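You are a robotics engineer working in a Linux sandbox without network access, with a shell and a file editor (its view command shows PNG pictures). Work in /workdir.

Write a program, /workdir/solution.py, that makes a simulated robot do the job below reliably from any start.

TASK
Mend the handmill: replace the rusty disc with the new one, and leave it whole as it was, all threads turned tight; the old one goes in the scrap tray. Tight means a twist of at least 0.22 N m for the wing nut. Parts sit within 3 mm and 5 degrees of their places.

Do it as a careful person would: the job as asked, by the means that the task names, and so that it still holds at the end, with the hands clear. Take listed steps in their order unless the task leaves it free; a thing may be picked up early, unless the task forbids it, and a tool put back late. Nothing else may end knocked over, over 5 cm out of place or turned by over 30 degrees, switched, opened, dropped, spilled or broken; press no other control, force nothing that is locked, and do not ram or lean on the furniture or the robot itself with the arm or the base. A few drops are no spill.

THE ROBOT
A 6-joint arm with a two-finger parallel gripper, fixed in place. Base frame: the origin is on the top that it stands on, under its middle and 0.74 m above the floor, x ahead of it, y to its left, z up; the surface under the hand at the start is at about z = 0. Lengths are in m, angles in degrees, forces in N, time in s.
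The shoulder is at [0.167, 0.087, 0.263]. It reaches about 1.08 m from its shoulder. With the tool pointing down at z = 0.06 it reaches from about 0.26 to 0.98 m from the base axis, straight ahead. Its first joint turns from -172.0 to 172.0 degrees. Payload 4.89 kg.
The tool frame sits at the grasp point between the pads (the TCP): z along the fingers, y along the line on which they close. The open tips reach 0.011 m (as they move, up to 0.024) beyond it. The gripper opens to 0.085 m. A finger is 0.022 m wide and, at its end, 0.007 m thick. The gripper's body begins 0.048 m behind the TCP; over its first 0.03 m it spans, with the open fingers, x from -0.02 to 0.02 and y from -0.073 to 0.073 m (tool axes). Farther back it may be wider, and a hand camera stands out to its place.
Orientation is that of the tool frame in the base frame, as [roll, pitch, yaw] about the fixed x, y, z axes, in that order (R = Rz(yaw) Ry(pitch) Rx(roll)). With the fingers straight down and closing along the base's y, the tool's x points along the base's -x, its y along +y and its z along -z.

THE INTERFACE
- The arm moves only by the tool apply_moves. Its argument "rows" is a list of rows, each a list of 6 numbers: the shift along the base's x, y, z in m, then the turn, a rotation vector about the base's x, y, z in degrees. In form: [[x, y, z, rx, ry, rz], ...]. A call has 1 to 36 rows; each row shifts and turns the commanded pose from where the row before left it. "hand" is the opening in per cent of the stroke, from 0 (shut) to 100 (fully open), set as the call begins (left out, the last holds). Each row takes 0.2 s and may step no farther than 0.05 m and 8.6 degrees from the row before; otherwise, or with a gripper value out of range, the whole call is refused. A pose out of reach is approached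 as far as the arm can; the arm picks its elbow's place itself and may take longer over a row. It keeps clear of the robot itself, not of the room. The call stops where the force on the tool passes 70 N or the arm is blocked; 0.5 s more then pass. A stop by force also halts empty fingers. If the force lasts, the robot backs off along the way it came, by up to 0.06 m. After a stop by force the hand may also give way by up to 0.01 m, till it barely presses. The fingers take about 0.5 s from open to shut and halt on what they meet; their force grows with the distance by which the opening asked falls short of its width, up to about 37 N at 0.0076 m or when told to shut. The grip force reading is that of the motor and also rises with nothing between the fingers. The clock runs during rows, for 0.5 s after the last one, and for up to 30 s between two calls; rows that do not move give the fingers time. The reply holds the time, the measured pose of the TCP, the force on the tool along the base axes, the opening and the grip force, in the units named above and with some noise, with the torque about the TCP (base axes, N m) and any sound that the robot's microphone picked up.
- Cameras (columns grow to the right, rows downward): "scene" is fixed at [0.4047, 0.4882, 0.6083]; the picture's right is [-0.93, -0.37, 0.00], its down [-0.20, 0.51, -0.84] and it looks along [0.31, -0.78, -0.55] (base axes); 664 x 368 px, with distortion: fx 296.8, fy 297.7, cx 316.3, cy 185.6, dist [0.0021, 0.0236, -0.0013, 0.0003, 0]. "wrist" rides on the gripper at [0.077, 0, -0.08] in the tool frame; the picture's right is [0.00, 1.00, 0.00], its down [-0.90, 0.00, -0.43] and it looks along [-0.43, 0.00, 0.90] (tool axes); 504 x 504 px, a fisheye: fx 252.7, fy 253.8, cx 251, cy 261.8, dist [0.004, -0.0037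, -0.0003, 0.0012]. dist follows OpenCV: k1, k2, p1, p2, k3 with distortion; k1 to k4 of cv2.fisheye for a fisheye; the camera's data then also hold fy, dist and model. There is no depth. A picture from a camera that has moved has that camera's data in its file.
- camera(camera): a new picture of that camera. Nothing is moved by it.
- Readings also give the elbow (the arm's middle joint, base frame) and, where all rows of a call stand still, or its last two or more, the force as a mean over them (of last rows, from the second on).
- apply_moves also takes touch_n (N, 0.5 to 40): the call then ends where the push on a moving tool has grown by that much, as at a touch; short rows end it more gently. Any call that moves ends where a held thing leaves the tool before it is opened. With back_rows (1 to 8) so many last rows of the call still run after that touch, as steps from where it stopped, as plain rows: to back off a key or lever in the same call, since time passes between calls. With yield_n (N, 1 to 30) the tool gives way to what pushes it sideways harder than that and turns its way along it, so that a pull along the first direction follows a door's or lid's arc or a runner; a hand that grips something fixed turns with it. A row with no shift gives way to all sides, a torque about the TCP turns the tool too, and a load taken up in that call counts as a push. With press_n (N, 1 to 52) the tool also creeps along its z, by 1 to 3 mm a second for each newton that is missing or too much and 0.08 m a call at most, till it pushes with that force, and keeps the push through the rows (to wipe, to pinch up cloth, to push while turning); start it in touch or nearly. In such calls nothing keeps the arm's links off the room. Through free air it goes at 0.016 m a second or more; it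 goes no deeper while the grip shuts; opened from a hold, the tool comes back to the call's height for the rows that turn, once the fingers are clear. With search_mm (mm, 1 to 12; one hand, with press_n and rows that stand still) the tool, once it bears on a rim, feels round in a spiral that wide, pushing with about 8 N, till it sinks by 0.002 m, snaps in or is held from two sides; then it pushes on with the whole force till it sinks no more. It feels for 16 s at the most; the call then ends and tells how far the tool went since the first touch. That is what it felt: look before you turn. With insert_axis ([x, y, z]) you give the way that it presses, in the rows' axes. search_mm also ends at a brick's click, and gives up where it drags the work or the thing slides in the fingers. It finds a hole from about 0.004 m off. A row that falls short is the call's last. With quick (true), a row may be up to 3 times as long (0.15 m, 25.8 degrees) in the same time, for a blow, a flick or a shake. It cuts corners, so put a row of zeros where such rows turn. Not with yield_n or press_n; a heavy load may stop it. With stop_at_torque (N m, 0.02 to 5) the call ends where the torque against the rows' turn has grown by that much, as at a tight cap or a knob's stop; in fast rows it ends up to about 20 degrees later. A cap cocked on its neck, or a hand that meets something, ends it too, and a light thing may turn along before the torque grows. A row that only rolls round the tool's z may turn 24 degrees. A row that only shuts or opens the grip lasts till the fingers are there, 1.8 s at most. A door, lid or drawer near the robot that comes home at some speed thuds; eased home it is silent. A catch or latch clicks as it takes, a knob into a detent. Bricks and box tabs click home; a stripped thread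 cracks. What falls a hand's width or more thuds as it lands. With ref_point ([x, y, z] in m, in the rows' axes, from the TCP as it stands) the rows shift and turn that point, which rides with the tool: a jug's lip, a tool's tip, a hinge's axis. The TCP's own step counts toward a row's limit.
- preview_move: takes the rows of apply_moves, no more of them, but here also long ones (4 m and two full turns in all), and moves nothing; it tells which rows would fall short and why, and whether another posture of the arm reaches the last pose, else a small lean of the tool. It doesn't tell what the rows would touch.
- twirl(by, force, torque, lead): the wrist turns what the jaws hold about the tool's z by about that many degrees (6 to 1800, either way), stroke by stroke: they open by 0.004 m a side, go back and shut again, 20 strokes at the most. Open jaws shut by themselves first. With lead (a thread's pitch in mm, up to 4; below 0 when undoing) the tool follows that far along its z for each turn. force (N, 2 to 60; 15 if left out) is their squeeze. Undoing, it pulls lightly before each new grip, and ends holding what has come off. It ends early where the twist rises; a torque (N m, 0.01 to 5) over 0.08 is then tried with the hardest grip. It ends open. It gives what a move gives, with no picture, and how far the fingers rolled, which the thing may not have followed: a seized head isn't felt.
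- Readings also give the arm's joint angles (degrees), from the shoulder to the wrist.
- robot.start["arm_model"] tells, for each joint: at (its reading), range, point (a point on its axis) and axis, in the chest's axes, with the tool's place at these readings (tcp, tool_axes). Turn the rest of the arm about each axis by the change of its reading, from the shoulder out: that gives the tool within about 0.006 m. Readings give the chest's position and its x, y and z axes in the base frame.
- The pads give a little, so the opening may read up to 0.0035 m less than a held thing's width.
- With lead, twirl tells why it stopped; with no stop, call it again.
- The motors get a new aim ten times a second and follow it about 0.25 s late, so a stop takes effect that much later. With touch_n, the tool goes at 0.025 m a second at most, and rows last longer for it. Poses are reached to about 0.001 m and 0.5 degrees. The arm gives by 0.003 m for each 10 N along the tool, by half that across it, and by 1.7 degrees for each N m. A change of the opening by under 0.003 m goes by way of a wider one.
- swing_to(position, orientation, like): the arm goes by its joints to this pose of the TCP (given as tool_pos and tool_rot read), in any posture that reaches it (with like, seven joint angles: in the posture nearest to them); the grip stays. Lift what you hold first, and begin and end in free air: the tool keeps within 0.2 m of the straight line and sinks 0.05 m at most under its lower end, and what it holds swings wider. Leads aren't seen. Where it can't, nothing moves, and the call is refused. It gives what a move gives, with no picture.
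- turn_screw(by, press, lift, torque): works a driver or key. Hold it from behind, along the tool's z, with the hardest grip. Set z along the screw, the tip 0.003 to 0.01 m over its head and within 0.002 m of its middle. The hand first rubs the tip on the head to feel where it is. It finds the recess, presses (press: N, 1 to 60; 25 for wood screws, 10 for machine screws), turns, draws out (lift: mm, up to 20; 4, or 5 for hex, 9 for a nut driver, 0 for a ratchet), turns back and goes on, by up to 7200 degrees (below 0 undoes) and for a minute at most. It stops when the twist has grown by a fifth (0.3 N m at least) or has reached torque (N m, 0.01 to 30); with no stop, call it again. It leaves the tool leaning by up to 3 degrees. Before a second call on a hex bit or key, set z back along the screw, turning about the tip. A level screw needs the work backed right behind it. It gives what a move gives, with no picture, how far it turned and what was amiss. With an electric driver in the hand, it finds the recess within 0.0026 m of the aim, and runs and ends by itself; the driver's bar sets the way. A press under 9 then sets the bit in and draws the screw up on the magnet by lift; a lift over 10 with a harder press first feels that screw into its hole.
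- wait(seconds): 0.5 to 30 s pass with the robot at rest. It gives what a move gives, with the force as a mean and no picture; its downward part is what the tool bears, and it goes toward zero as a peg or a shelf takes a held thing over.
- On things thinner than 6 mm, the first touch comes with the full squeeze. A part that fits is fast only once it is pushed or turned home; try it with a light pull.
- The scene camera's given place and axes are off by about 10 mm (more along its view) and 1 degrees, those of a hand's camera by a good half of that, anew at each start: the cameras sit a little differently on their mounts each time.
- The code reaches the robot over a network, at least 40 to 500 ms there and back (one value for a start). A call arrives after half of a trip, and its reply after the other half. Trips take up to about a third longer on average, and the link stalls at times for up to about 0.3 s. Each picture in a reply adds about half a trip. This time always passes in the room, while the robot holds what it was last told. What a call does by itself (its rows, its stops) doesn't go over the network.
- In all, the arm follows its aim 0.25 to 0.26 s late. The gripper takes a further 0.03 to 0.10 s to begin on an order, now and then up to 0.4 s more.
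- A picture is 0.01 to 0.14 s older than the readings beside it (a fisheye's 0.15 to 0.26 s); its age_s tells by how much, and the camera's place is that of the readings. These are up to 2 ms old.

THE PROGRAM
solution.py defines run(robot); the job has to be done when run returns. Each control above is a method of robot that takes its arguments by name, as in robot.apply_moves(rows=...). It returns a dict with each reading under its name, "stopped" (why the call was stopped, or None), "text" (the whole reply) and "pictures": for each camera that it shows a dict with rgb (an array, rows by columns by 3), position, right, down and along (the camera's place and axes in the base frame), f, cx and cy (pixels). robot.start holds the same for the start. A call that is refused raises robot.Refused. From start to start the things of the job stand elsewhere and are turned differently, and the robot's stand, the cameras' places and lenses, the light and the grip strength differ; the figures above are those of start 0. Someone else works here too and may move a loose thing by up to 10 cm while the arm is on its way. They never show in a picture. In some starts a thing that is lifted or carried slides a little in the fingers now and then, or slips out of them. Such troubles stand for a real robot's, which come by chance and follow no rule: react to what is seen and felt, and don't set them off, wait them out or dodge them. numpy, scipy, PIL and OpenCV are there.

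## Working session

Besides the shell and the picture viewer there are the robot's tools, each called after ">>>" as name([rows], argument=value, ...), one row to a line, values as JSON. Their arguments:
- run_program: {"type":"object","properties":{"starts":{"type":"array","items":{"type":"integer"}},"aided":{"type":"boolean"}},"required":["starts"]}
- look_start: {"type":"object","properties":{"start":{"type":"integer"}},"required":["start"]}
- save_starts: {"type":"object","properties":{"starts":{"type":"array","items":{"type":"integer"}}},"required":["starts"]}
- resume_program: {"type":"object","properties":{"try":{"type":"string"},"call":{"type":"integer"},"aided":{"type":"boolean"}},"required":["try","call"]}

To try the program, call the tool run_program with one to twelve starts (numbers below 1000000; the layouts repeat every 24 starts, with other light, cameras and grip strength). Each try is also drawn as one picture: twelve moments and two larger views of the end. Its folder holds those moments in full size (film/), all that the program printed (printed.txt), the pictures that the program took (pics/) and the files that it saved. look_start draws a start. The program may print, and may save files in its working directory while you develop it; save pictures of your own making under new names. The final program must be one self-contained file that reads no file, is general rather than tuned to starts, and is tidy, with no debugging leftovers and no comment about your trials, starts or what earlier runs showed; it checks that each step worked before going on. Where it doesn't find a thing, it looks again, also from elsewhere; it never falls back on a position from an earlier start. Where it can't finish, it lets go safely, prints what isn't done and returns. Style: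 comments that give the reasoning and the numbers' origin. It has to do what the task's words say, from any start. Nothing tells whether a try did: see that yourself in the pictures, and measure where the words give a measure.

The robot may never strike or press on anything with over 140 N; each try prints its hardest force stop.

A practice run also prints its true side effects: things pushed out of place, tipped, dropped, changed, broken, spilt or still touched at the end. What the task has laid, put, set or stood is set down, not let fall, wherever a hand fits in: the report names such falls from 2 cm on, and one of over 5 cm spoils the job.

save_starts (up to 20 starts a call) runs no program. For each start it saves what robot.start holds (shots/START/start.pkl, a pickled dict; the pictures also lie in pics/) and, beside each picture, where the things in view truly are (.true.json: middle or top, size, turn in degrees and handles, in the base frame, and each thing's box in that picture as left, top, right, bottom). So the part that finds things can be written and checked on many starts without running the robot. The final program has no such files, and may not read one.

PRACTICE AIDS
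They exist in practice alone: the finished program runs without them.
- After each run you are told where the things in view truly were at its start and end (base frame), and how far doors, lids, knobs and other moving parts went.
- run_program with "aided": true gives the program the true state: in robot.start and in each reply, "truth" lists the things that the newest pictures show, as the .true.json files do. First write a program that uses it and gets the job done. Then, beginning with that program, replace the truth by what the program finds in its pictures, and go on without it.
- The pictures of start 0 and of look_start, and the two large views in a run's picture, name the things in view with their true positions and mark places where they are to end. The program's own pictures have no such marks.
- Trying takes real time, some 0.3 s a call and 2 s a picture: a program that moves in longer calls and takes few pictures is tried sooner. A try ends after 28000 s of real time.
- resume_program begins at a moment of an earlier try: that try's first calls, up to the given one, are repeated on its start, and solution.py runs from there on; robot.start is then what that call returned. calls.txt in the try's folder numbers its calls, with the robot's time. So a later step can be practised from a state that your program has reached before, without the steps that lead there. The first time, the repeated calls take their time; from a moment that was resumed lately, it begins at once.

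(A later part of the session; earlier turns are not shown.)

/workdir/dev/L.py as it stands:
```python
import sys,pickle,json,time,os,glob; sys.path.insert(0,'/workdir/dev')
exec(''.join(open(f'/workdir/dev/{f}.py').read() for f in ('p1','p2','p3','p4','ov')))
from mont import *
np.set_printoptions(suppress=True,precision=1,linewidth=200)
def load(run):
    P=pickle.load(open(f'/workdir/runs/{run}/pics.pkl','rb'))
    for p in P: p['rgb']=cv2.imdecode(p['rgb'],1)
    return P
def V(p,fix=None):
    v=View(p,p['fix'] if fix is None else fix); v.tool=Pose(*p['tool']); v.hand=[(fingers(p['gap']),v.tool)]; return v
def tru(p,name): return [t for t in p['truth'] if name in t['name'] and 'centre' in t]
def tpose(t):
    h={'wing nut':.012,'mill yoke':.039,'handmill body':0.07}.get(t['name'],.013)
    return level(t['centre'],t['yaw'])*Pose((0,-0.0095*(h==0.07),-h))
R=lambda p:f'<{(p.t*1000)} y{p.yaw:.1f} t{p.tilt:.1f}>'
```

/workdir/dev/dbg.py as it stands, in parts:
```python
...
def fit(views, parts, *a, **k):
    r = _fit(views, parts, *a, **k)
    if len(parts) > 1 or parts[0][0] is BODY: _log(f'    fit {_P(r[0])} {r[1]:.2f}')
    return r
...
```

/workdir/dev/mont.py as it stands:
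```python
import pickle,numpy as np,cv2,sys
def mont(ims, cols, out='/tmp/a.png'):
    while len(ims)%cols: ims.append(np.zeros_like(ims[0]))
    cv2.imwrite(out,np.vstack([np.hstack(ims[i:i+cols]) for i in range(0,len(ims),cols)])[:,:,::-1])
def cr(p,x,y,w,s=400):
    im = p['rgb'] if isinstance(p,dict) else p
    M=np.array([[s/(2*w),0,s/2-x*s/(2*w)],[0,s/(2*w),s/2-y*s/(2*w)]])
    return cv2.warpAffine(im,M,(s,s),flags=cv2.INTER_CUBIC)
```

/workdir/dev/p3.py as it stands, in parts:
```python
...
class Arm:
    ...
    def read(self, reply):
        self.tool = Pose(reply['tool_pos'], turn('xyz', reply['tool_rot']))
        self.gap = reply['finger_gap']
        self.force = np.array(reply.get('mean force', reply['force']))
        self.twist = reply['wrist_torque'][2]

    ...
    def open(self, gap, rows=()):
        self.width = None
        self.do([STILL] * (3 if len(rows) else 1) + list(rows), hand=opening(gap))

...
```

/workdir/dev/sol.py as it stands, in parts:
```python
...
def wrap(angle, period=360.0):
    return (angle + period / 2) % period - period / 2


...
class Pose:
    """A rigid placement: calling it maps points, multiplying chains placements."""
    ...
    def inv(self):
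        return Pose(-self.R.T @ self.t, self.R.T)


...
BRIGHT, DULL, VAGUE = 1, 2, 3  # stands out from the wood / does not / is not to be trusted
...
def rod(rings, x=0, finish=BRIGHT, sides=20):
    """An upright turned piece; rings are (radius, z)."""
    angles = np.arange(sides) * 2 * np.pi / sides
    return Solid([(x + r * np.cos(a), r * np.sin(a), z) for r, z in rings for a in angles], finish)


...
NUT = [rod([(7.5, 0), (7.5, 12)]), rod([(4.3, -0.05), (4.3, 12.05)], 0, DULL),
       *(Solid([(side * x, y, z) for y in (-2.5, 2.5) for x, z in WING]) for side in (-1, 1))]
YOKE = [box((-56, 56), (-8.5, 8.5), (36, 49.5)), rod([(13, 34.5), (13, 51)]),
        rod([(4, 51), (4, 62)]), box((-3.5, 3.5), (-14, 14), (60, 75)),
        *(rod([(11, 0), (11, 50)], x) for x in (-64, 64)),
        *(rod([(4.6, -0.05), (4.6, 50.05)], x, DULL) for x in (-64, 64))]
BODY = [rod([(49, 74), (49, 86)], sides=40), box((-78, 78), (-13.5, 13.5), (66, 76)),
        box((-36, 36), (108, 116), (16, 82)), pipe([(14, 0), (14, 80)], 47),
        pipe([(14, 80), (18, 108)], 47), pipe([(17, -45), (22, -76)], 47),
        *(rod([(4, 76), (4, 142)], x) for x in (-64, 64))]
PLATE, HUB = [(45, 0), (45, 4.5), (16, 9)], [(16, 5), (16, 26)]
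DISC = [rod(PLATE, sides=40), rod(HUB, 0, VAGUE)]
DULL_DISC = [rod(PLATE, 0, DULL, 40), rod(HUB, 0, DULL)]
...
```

```bash
cd /workdir && for s in 0 5 6; do echo; awk '/locate_mill:/{f=1} f' runs/021_start$s/log.txt | grep -v look_at | cut -c1-200; done
```

```text
43s locate_mill: <324.9 -63.4 0.0 y-171.6 t0.0> err [ 0.3  0.2 -0. ] 0.4
  #25 46s travel n5 dz-27.2 rz20 hand=30.6 -> [324.2 -62.9 193.3] j38.7 F[ 0.7  0.  -1.1] T[0.0, -0.02, -0.02] g25.8/0 
  #26 48s feel_down n7 dz-30.0 rz0 touch=5 -> [325.1 -62.6 162.8] j39.0 F[-1.1 -0.2 -0.6] T[-0.02, 0.0, 0.0] g25.8/0 
  #27 50s grip n3 dz0.0 rz0 hand=0 -> [324.6 -62.7 162.8] j38.9 F[-1.8 -0.3  0.2] T[-0.01, -0.02, 0.03] g7.7/37 
  #28 51s weigh n3 dz0.0 rz0  -> [324.6 -62.7 162.8] j39.0 F[-2.8 -1.   0.1] T[0.01, 0.16, 0.01] g7.7/36 
  #29 52s  n3 dz1.0 rz0  -> [324.6 -62.8 162.8] j38.8 F[-1.3  3.  -0.3] T[0.09, 0.09, 0.03] g7.7/36 
  #30 54s  n3 dz1.0 rz0  -> [324.5 -62.6 162.9] j38.8 F[ 0.5 -0.4 -3.1] T[0.04, 0.02, 0.02] g7.7/37 
  #31 55s  n3 dz1.0 rz0  -> [324.5 -62.7 162.9] j38.8 F[-0.1  2.9 -6. ] T[0.03, 0.0, -0.03] g7.7/37 
  #32 56s  n3 dz1.0 rz0  -> [324.5 -62.7 162.9] j38.7 F[ 0.3  2.5 -9.2] T[0.06, 0.03, 0.04] g7.7/36 
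  #33 58s  n3 dz1.0 rz0  -> [324.5 -62.6 162.9] j38.8 F[  2.   -1.1 -13.7] T[0.04, -0.09, -0.01] g7.7/37 
  #34 59s  n4 dz0.0 rz0  -> [324.9 -62.6 162.9] j39.1 F[ -7.    3.2 -11.5] T[0.03, 0.16, -0.03] g7.7/37 
[{'name': 'handmill body', 'centre': [0.326, -0.073, 0.07], 'size': [0.2, 0.24, 0.14], 'yaw': -172.0, 'tilt': 0, 'foot_top_z': [0.0, 0.14]}]
  #36 61s  n4 dz0.0 rz0  -> [328.5 -63.7 163.6] j39.4 F[-7.5  6.4 -8.1] T[0.15, 0.17, -0.06] g7.7/37 
  #37 63s  n4 dz0.0 rz0  -> [331.4 -64.6 164. ] j39.7 F[-7.3  6.5 -7.8] T[0.11, 0.23, -0.01] g7.7/36 
  #38 64s  n4 dz0.0 rz0  -> [333.6 -65.6 164.2] j39.9 F[-7.1  5.8 -7.7] T[0.17, 0.2, 0.02] g7.7/37 
[{'name': 'handmill body', 'centre': [0.335, -0.076, 0.07], 'size': [0.2, 0.24, 0.14], 'yaw': -174.0, 'tilt': 0, 'foot_top_z': [0.0, 0.14]}]
  #40 66s  n4 dz0.0 rz0  -> [336.  -66.1 164.6] j40.2 F[-10.7   7.7  -4.2] T[0.18, 0.22, -0.09] g7.7/37 
  #41 68s  n4 dz0.0 rz0  -> [339.9 -68.  164.7] j40.6 F[-8.5  3.1 -6.1] T[0.06, 0.21, -0.06] g7.7/36 
  #42 69s  n4 dz0.0 rz0  -> [342.7 -69.4 164.9] j40.8 F[-8.9  4.2 -9. ] T[0.11, 0.19, -0.03] g7.7/37 
[{'name': 'handmill body', 'centre': [0.344, -0.079, 0.07], 'size': [0.2, 0.24, 0.14], 'yaw': -174.0, 'tilt': 0, 'foot_top_z': [0.0, 0.14]}]
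  #44 71s  n4 dz0.0 rz0  -> [344.9 -70.2 164.8] j41.1 F[-10.6   4.6  -8.9] T[0.09, 0.2, -0.08] g7.7/37 
  #45 73s  n4 dz0.0 rz0  -> [348.1 -71.  165.1] j41.3 F[-9.2  2.  -9.8] T[0.02, 0.13, -0.05] g7.7/37 
  #46 74s  n4 dz0.0 rz0  -> [350.8 -72.2 165.1] j41.5 F[-10.8   6.   -8. ] T[0.15, 0.22, -0.03] g7.7/36 
[{'name': 'handmill body', 'centre': [0.351, -0.081, 0.07], 'size': [0.2, 0.24, 0.14], 'yaw': -174.0, 'tilt': 0, 'foot_top_z': [0.0, 0.14]}]
  #48 76s  n3 dz-4.0 rz0  -> [350.8 -72.2 165.1] j41.5 F[-13.9   7.4   4.3] T[0.17, 0.27, -0.08] g7.7/37 
  #49 78s open n1 dz0.0 rz0 hand=30.6 -> [350.9 -72.3 165.2] j41.6 F[-0.7  0.5 -0.4] T[0.01, 0.01, 0.0] g25.8/0 
  #50 79s  n3 dz40.0 rz0  -> [353.  -73.  203.4] j41.5 F[ 0.   0.2 -0.5] T[0.02, -0.01, 0.02] g25.8/0 
    fit <323.9 -63.7 0.0 y-170.6 t0.0> 0.07
    fit <350.4 -71.4 0.0 y-174.1 t0.0> 0.70
82s locate_mill: <350.4 -71.4 0.0 y-174.1 t0.0> err [ 0.4  0.2 -0. ] -0.1

40s locate_mill: <339.2 19.8 0.0 y-165.1 t0.0> err [-0.4 -0.4  0. ] -0.1
  #25 42s travel n5 dz-27.3 rz9 hand=30.6 -> [339.   19.3 192.7] j50.7 F[-0.9  0.2  0. ] T[0.02, 0.01, 0.04] g26.2/0 
  #26 44s feel_down n7 dz-30.0 rz0 touch=5 -> [339.1  19.9 162.4] j50.9 F[-0.4  0.4 -0.2] T[-0.02, 0.03, -0.02] g26.2/0 
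  #27 46s grip n3 dz0.0 rz0 hand=0 -> [339.2  19.9 162.4] j50.4 F[0.4 0.2 0.3] T[0.03, -0.05, 0.0] g7.5/33 
  #28 47s weigh n3 dz0.0 rz0  -> [339.2  19.9 162.4] j50.4 F[0.8 0.2 0.2] T[-0.01, 0.03, -0.01] g7.5/33 
  #29 48s  n3 dz1.0 rz0  -> [339.2  19.9 162.4] j50.2 F[ 0.6  3.1 -1.4] T[0.02, -0.02, 0.0] g7.5/33 
  #30 50s  n3 dz1.0 rz0  -> [339.1  19.8 162.4] j50.0 F[ 5.5  3.6 -4.9] T[0.07, -0.1, 0.0] g7.5/33 
  #31 51s  n3 dz1.0 rz0  -> [339.1  19.8 162.4] j50.0 F[ 6.3  3.4 -8.3] T[0.04, -0.1, -0.02] g7.5/33 
  #32 52s  n3 dz1.0 rz0  -> [339.   19.9 162.5] j50.2 F[  8.   -0.5 -12.2] T[0.0, -0.17, 0.02] g7.5/33 
  #33 53s  n4 dz0.0 rz0  -> [339.4  19.9 162.5] j50.6 F[-6.9 -0.1 -8.7] T[-0.02, 0.11, 0.03] g7.5/33 
[{'name': 'handmill body', 'centre': [0.342, 0.011, 0.07], 'size': [0.2, 0.24, 0.14], 'yaw': -165.0, 'tilt': 0, 'foot_top_z': [0.0, 0.14]}]
  #35 55s  n4 dz0.0 rz0  -> [340.3  20.5 162.7] j51.0 F[-13.5  -1.4  -4.2] T[-0.03, 0.22, -0.02] g7.5/33 
  #36 56s  n4 dz0.0 rz0  -> [343.5  21.6 163.2] j51.2 F[-13.1   3.4  -4.6] T[0.08, 0.26, 0.02] g7.5/33 
  #37 58s  n4 dz0.0 rz0  -> [346.2  21.7 163.6] j51.4 F[-13.2   5.3  -3.1] T[0.12, 0.22, 0.01] g7.5/33 
[{'name': 'handmill body', 'centre': [0.348, 0.013, 0.07], 'size': [0.2, 0.24, 0.14], 'yaw': -167.0, 'tilt': 0, 'foot_top_z': [0.0, 0.14]}]
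  #39 59s  n4 dz0.0 rz0  -> [349.2  21.3 163.6] j51.6 F[-14.1   3.4  -2.8] T[0.14, 0.22, -0.05] g7.5/33 
  #40 61s  n4 dz0.0 rz0  -> [353.1  20.6 163.7] j51.9 F[-11.6   1.1  -3.8] T[0.09, 0.16, -0.04] g7.5/33 
  #41 62s  n4 dz0.0 rz0  -> [356.8  20.  163.5] j52.2 F[-10.4  -1.3  -4.9] T[0.02, 0.22, 0.03] g7.5/33 
[{'name': 'handmill body', 'centre': [0.358, 0.012, 0.07], 'size': [0.2, 0.24, 0.14], 'yaw': -167.0, 'tilt': 0, 'foot_top_z': [0.0, 0.14]}]
  #43 64s  n4 dz0.0 rz0  -> [359.2  20.1 163.6] j52.3 F[-13.2   1.4  -4.5] T[0.02, 0.25, 0.06] g7.5/33 
  #44 65s  n4 dz0.0 rz0  -> [361.9  19.9 163.7] j52.6 F[-12.9   0.9  -4.5] T[0.01, 0.24, 0.0] g7.5/33 
  #45 66s  n4 dz0.0 rz0  -> [364.8  20.  163.6] j52.9 F[-14.1   0.6  -4.8] T[-0.03, 0.26, -0.01] g7.5/32 
[{'name': 'handmill body', 'centre': [0.366, 0.012, 0.07], 'size': [0.2, 0.24, 0.14], 'yaw': -167.0, 'tilt': 0, 'foot_top_z': [0.0, 0.14]}]
  #47 68s  n3 dz-4.0 rz0  -> [364.8  19.9 163.5] j52.9 F[-19.2   3.4  11.3] T[0.08, 0.36, -0.04] g7.5/34 
  #48 69s open n1 dz0.0 rz0 hand=30.6 -> [364.7  19.9 163.5] j52.9 F[-0.2  0.  -0.1] T[0.01, 0.02, 0.03] g25.9/0 
  #49 70s  n3 dz40.0 rz0  -> [369.5  20.4 201.1] j53.2 F[ 0.   0.5 -0.4] T[0.04, 0.0, 0.0] g25.9/0 
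    fit <341.8 16.8 0.0 y-166.9 t0.0> 0.17
    fit <363.6 22.0 0.0 y-167.2 t0.0> 0.72
73s locate_mill: <363.6 22.0 0.0 y-167.2 t0.0> err [-0.3  0.7 -0. ] -0.2

50s locate_mill: <299.0 168.4 0.0 y-127.0 t0.0> err [-0.4  0.7  0. ] 0.0
  #25 53s travel n5 dz-26.9 rz15 hand=30.6 -> [299.1 168.  193.6] j-135.4 F[ 0.   0.1 -0.5] T[0.01, -0.01, -0.04] g26.0/0 
  #26 56s feel_down n7 dz-30.0 rz0 touch=5 -> [298.9 167.5 163.1] j-135.4 F[ 0.1  0.1 -0.3] T[-0.02, 0.01, 0.01] g26.0/0 
  #27 58s grip n3 dz0.0 rz0 hand=0 -> [298.6 167.7 163.1] j-135.4 F[-0.2 -0.1  0.5] T[-0.05, 0.05, -0.01] g7.6/26 
  #28 59s weigh n3 dz0.0 rz0  -> [298.6 167.7 163.1] j-135.4 F[-0.4 -0.1  0.5] T[0.02, -0.03, -0.05] g7.6/27 
  #29 61s  n3 dz1.0 rz0  -> [298.6 167.7 163.1] j-135.4 F[ 0.5  0.4 -3. ] T[-0.06, 0.02, 0.01] g7.6/27 
  #30 62s  n3 dz1.0 rz0  -> [298.6 167.7 163.1] j-135.4 F[ 1.   0.4 -6.2] T[-0.01, 0.01, 0.01] g7.6/27 
  #31 64s  n3 dz1.0 rz0  -> [298.6 167.7 163.1] j-135.4 F[ 0.9  0.3 -9.8] T[0.0, -0.04, -0.01] g7.6/26 
  #32 66s  n3 dz1.0 rz0  -> [298.6 167.8 163.1] j-135.2 F[  1.7  -2.6 -13. ] T[-0.04, -0.02, -0.04] g7.6/28 
  #33 67s  n4 dz0.0 rz0  -> [298.8 167.9 163.2] j-135.1 F[ -5.8  -5.6 -10.9] T[-0.07, 0.11, -0.02] g7.6/27 
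[{'name': 'handmill body', 'centre': [0.307, 0.162, 0.07], 'size': [0.2, 0.24, 0.14], 'yaw': -127.0, 'tilt': 0, 'foot_top_z': [0.0, 0.14]}]
  #35 70s  n4 dz0.0 rz0  -> [299.9 169.8 164. ] j-134.8 F[-12.9  -4.3  -6.9] T[-0.06, 0.27, -0.01] g7.6/27 
  #36 72s  n4 dz0.0 rz0  -> [301.9 170.4 164.7] j-134.7 F[-15.   -3.8  -4.4] T[-0.06, 0.31, -0.02] g7.6/27 
  #37 74s  n4 dz0.0 rz0  -> [305.4 172.5 165. ] j-134.4 F[-10.8  -5.5  -4. ] T[-0.12, 0.25, 0.07] g7.6/27 
[{'name': 'handmill body', 'centre': [0.312, 0.167, 0.07], 'size': [0.2, 0.24, 0.14], 'yaw': -129.0, 'tilt': 0, 'foot_top_z': [0.0, 0.14]}]
  #39 76s  n4 dz0.0 rz0  -> [307.9 174.2 165.3] j-134.0 F[-12.9  -7.9  -3.2] T[-0.16, 0.27, 0.01] g7.6/27 
  #40 78s  n4 dz0.0 rz0  -> [310.4 176.  165.2] j-133.7 F[-13.9  -7.9  -2.6] T[-0.2, 0.2, -0.02] g7.6/27 
  #41 80s  n4 dz0.0 rz0  -> [314.4 177.9 165.1] j-133.5 F[-8.4 -6.4 -5.9] T[-0.12, 0.18, -0.02] g7.6/27 
[{'name': 'handmill body', 'centre': [0.32, 0.173, 0.07], 'size': [0.2, 0.24, 0.14], 'yaw': -129.0, 'tilt': 0, 'foot_top_z': [0.0, 0.14]}]
  #43 82s  n4 dz0.0 rz0  -> [314.9 178.7 165.4] j-133.2 F[-14.1  -9.7  -1.9] T[-0.22, 0.29, -0.04] g7.6/27 
  #44 84s  n4 dz0.0 rz0  -> [318.6 181.  165.6] j-133.0 F[-11.4  -8.   -3.6] T[-0.16, 0.27, 0.02] g7.6/26 
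  #45 86s  n4 dz0.0 rz0  -> [321.2 183.  165.9] j-132.6 F[-11.5  -6.2  -3.3] T[-0.12, 0.22, 0.0] g7.6/27 
[{'name': 'handmill body', 'centre': [0.326, 0.178, 0.07], 'size': [0.2, 0.24, 0.14], 'yaw': -129.0, 'tilt': 0, 'foot_top_z': [0.0, 0.14]}]
  #47 88s  n3 dz-4.0 rz0  -> [321.3 183.  165.9] j-132.7 F[-14.9  -6.    8.4] T[-0.15, 0.37, -0.05] g7.6/26 
  #48 90s open n1 dz0.0 rz0 hand=30.6 -> [321.3 183.  165.9] j-132.6 F[-0.6 -0.3 -0.3] T[0.02, 0.0, -0.01] g26.1/0 
  #49 92s  n3 dz40.0 rz0  -> [324.  183.9 203.3] j-132.6 F[ 0.3 -0.1  0.3] T[-0.03, 0.0, -0.02] g26.1/0 
    fit <303.3 166.4 0.0 y-129.5 t0.0> 0.18
    fit <318.7 185.2 0.0 y-129.5 t0.0> 0.70
96s locate_mill: <318.7 185.2 0.0 y-129.5 t0.0> err [ 0.   1.2 -0. ] -0.5
```

```bash
cd /workdir && for s in 0 3; do grep -E 'fit_part' runs/016_start$s/log.txt | cut -c1-260 | grep -v weigh; echo; done; grep -h -E 'sits_well:|RAISED' runs/016_start{0,3,10}/log.txt | cut -c1-150
python3 - <<'E'
exec(open('/workdir/dev/L.py').read())
VD=[rod(PLATE,0,VAGUE,40),rod(HUB,0,VAGUE)]
for run in ('016_start1','016_start0','016_start3'):
    P=load(run); idx=[i for i,p in enumerate(P) if 'locate_mill' in p['tag']]
    for i in idx[-10::2]:
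        vs=[V(P[i]),V(P[i+1])]; p=P[i]; m=tpose(tru(p,'body')[0]); out=[]
        for D in (DISC,VD,DULL_DISC):
            parts=[(BODY,Pose())]
            for n,S in (('new disc',D),('yoke',YOKE),('wing nut',NUT)):
                for t in tru(p,n):
                    if t['centre'][2]>0.08: parts.append((S,m.inv()*tpose(t)))
            pose,sh=fit(vs,parts,m,(5,5,0,0,0,3)); out.append(f'{(pose.t-m.t)[:2]*1e3} {wrap(pose.yaw-m.yaw):.1f} {sh:.2f}')
        print(run,len(parts),out)
E
```

```text
  #262 474s fit_part.travel n21 dz78.9 rz-48  -> [324.7 -61.1 152.5] j-95.2 F[-0.3 -0.3 -3.1] T[0.01, -0.02, -0.01] g32.0/36 
  #265 478s fit_part.feel_down n13 dz-37.9 rz0 touch=4 -> [324.5 -61.6 132.9] j-95.3 F[-0.1 -1.1 -4.5] T[0.01, -0.01, 0.01] g32.0/37 stopped in row 9: TOUCH
  #267 481s fit_part n1 dz6.0 rz0  -> [324.1 -61.7 139.3] j-95.3 F[ 0.  -0.2 -2.9] T[-0.01, -0.03, -0.03] g32.0/37 
  #268 483s fit_part n6 dz4.9 rz45  -> [324.3 -61.9 143.3] j-140.2 F[ 0.   0.3 -3.8] T[0.0, -0.02, -0.01] g32.0/37 
  #270 486s fit_part.feel_down n10 dz-29.0 rz0 touch=4 -> [324.2 -61.8 131.6] j-140.2 F[ 0.  -0.3 -3.5] T[0.0, 0.03, -0.01] g32.0/37 stopped in row 6: TOUCH
  #272 493s fit_part n3 dz0.0 rz0 press=8 searc=3 -> [322.7 -61.  120.2] j-140.8 F[-1.5  0.5  2.4] T[-0.02, -0.03, -0.05] g32.0/37 the tool went since the first touch: [-0.0015, 0.0012, -0.0003] stopped in row 3: it sank and bears again, or is held from two si
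  #273 494s fit_part.feel_down n6 dz-18.0 rz0 touch=4 -> [322.7 -61.  120.2] j-140.9 F[-0.1  0.5 -0.3] T[-0.07, 0.09, -0.01] g32.0/37 stopped in row 2: TOUCH
  #274 495s fit_part.open n1 dz0.0 rz0 hand=56.5 -> [322.8 -61.1 120.2] j-140.8 F[ 0.4 -0.  -1. ] T[-0.01, -0.01, 0.03] g48.5/0 
  #275 497s fit_part n3 dz40.0 rz0  -> [322.2 -60.5 160. ] j-140.8 F[ 0.3 -0.4  0.7] T[0.01, -0.04, -0.05] g48.5/0 
497s fit_part: new disc True
  #290 519s fit_part.travel n17 dz86.1 rz-52  -> [324.5 -61.1 242.8] j-140.6 F[ 0.5  0.7 -2.2] T[-0.03, -0.02, 0.01] g7.6/37 
  #293 527s fit_part.feel_down n29 dz-86.0 rz0 touch=4 -> [323.5 -61.4 162.9] j-141.0 F[ 0.4  0.4 -3.6] T[0.01, 0.01, 0.01] g7.6/37 stopped in row 28: TOUCH
  #295 530s fit_part.open n1 dz0.0 rz0 hand=28.2 -> [323.5 -61.5 163.1] j-141.0 F[ 0.1 -0.1 -0.5] T[0.02, -0.01, -0.04] g23.6/0 
  #296 531s fit_part n3 dz40.0 rz0  -> [323.8 -61.9 202.9] j-141.0 F[ 0.4  0.  -0.3] T[0.0, 0.0, 0.01] g23.6/0 
531s fit_part: yoke True

  #223 423s fit_part.travel n18 dz77.1 rz-57  -> [ 264.6 -311.8  150.8] j-75.8 F[ 0.3 -0.5 -4.3] T[-0.01, 0.01, 0.03] g31.7/38 
  #226 428s fit_part.feel_down n13 dz-38.1 rz0 touch=4 -> [ 265.  -311.5  131.1] j-75.8 F[ 0.   0.9 -2.9] T[0.03, 0.02, -0.04] g31.7/38 stopped in row 8: TOUCH
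  #228 430s fit_part n1 dz6.0 rz0  -> [ 265.  -312.3  137.8] j-75.8 F[ 0.9 -0.5 -4.5] T[0.01, -0.04, 0.0] g31.7/38 
  #229 432s fit_part n6 dz4.5 rz45  -> [ 264.8 -312.   141.1] j-120.7 F[-0.3 -0.9 -3.4] T[0.02, -0.01, 0.0] g31.7/37 
  #231 435s fit_part.feel_down n10 dz-29.0 rz0 touch=4 -> [ 265.3 -311.4  128.4] j-120.4 F[ 0.6 -1.  -3. ] T[0.01, 0.03, -0.03] g31.7/38 stopped in row 6: TOUCH
  #233 442s fit_part n3 dz0.0 rz0 press=8 searc=3 -> [ 263.7 -310.5  117.6] j-121.3 F[-0.5  2.3  2.7] T[0.0, -0.01, 0.0] g31.7/38 the tool went since the first touch: [-0.0012, 0.001, -0.0002] stopped in row 3: it sank and bears again, or is held from two side
  #234 443s fit_part.feel_down n6 dz-18.0 rz0 touch=4 -> [ 263.7 -310.4  117.6] j-121.3 F[ 0.   0.3 -3.5] T[0.01, -0.01, -0.01] g31.7/38 stopped in row 2: TOUCH
  #235 444s fit_part.open n1 dz0.0 rz0 hand=56.5 -> [ 263.7 -310.5  117.6] j-121.3 F[ 0.  -0.2 -0.1] T[-0.02, -0.01, -0.03] g48.4/0 
  #236 446s fit_part n3 dz40.0 rz0  -> [ 263.7 -309.8  157.6] j-121.3 F[ 1.1 -0.1 -0.1] T[0.01, -0.05, -0.03] g48.4/0 
446s fit_part: new disc True
  #251 470s fit_part.travel n15 dz87.0 rz-32  -> [ 263.1 -311.8  244.5] j-75.9 F[ 0.  -0.5 -1.9] T[0.01, 0.01, 0.03] g7.7/38 
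  #254 479s fit_part.feel_down n29 dz-86.2 rz0 touch=4 -> [ 263.6 -311.7  163.2] j-75.9 F[ 0.4 -0.3 -3.2] T[0.04, 0.0, 0.03] g7.7/38 stopped in row 29: TOUCH
  #256 481s fit_part.open n1 dz0.0 rz0 hand=28.2 -> [ 264.4 -310.9  163.4] j-75.7 F[ 0.   0.1 -0.8] T[-0.02, -0.01, 0.02] g23.4/0 
  #257 482s fit_part n3 dz40.0 rz0  -> [ 262.7 -311.   203.1] j-76.0 F[-0.1  0.9 -0.2] T[-0.02, 0.03, 0.01] g23.4/0 
482s fit_part: yoke True

164s sits_well: wing nut True <0.5 0.2 0.2 y0.1 t0.9> 0.74 held:err [-0.3  0.3 -0.8] yaw -3.4 truetilt 0
377s sits_well: wing nut True <-0.8 -0.2 -3.2 y-0.0 t2.3> 0.67 held:err [ 0.2 -0.2  2.5] yaw -0.2 truetilt 0
402s sits_well: yoke True <0.2 0.8 -0.8 y-0.0 t0.7> 0.73 held:err [-0.4  0.4 -0. ] yaw 0.0 truetilt 0
474s sits_well: new disc True <-0.4 0.2 0.5 y0.0 t0.4> 0.97 held:err [ 0.5  0.6 -0.3] yaw 0.6 truetilt 0
519s sits_well: yoke True <-0.1 -0.6 -0.1 y-0.0 t0.7> 0.74 held:err [-0.5  0.8 -0.2] yaw 0.0 truetilt 0
552s sits_well: wing nut True <-0.0 0.4 -1.5 y-0.0 t2.2> 0.79 held:err [-1.2  0.1 -0.6] yaw 0.2 truetilt 1
715s sits_well: wing nut True <-0.2 0.9 0.5 y0.0 t1.0> 0.75 held:err [-0.6 -1.  -1.3] yaw 0.1 truetilt 2
158s sits_well: wing nut True <-0.1 -0.0 -0.1 y-0.0 t1.6> 0.77 held:err [-0.3  0.1 -0.5] yaw 0.0 truetilt 0
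292s sits_well: wing nut True <0.1 0.5 -1.2 y-0.0 t1.5> 0.73 held:err [ 0.3  0.5 -0.3] yaw -0.9 truetilt 0
314s sits_well: yoke True <-0.1 -0.4 -0.2 y0.0 t0.1> 0.74 held:err [ 0.4  0.1 -0.5] yaw -0.1 truetilt 0
423s sits_well: new disc True <0.3 0.6 0.6 y-0.0 t0.8> 0.86 held:err [-0.3  0.2 -0.8] yaw -0.0 truetilt 0
470s sits_well: yoke True <-0.1 0.4 0.7 y-0.0 t0.2> 0.73 held:err [ 0.1  0.2 -0.3] yaw -0.1 truetilt 0
508s locate RAISED Stuck the arm cannot get to where it has to go
508s move RAISED Stuck the arm cannot get to where it has to go
158s sits_well: wing nut True <0.2 -0.6 0.8 y0.0 t1.1> 0.66 held:err [-0.3 -0.6 -0.8] yaw -0.3 truetilt 0
288s sits_well: wing nut True <0.4 0.3 -0.0 y0.1 t1.5> 0.67 held:err [-0.  -0.2  0.3] yaw -2.3 truetilt 0
316s sits_well: yoke True <-0.4 -0.1 0.1 y0.0 t0.9> 0.66 held:err [0.2 0.3 0.1] yaw 0.2 truetilt 0
350s locate RAISED Stuck the arm cannot get to where it has to go
350s scrap RAISED Stuck the arm cannot get to where it has to go
350s move RAISED Stuck the arm cannot get to where it has to go
016_start1 1 ['[0.1 1.8] -0.1 0.59', '[0.1 1.8] -0.1 0.59', '[0.1 1.8] -0.1 0.59']
016_start1 2 ['[-0.2  1.3] -0.1 0.58', '[-0.2  1.4] -0.1 0.57', '[-0.3  1.4] -0.1 0.44']
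016_start1 3 ['[0.2 0.9] -0.1 0.46', '[0.2 0.8] -0.1 0.49', '[0.2 0.8] -0.1 0.34']
016_start1 4 ['[0.8 0.8] -0.1 0.44', '[0.9 0.8] -0.1 0.42', '[0.8 0.8] -0.1 0.33']
016_start1 5 ['[1.4 1.3] -0.3 0.44', '[1.4 1.3] -0.3 0.44', '[1.4 1.3] -0.3 0.35']
016_start0 1 ['[0.9 0.3] -0.3 0.53', '[0.9 0.3] -0.3 0.53', '[0.9 0.3] -0.3 0.53']
016_start0 2 ['[0.3 0.3] -0.1 0.59', '[0.3 0.3] -0.1 0.54', '[0.3 0.3] -0.1 0.43']
016_start0 3 ['[0.3 0.3] 0.1 0.54', '[-0.1  0.3] 0.1 0.52', '[-0.   0.3] 0.1 0.40']
016_start0 4 ['[1.5 0.5] 0.4 0.51', '[1.3 0.4] 0.3 0.51', '[1.5 0.5] 0.3 0.37']
016_start0 5 ['[0.  0.8] -0.1 0.54', '[-0.   0.8] -0.2 0.53', '[0.  0.8] -0.2 0.42']
016_start3 2 ['[-0.4 -0.6] -0.1 0.57', '[-0.4 -0.6] -0.1 0.57', '[-0.4 -0.6] -0.1 0.57']
016_start3 1 ['[-0.8 -0.5] -0.1 0.67', '[-0.8 -0.5] -0.1 0.67', '[-0.8 -0.5] -0.1 0.67']
016_start3 1 ['[-1.  -0.8] -0.0 0.61', '[-1.  -0.8] -0.0 0.61', '[-1.  -0.8] -0.0 0.61']
016_start3 2 ['[-0.8 -0.6] -0.2 0.64', '[-0.8 -0.6] -0.1 0.64', '[-0.8 -0.6] -0.2 0.48']
016_start3 3 ['[-0.1 -0.2] -0.3 0.47', '[-0.2 -0.2] -0.2 0.47', '[-0.2 -0.1] -0.2 0.33']
```

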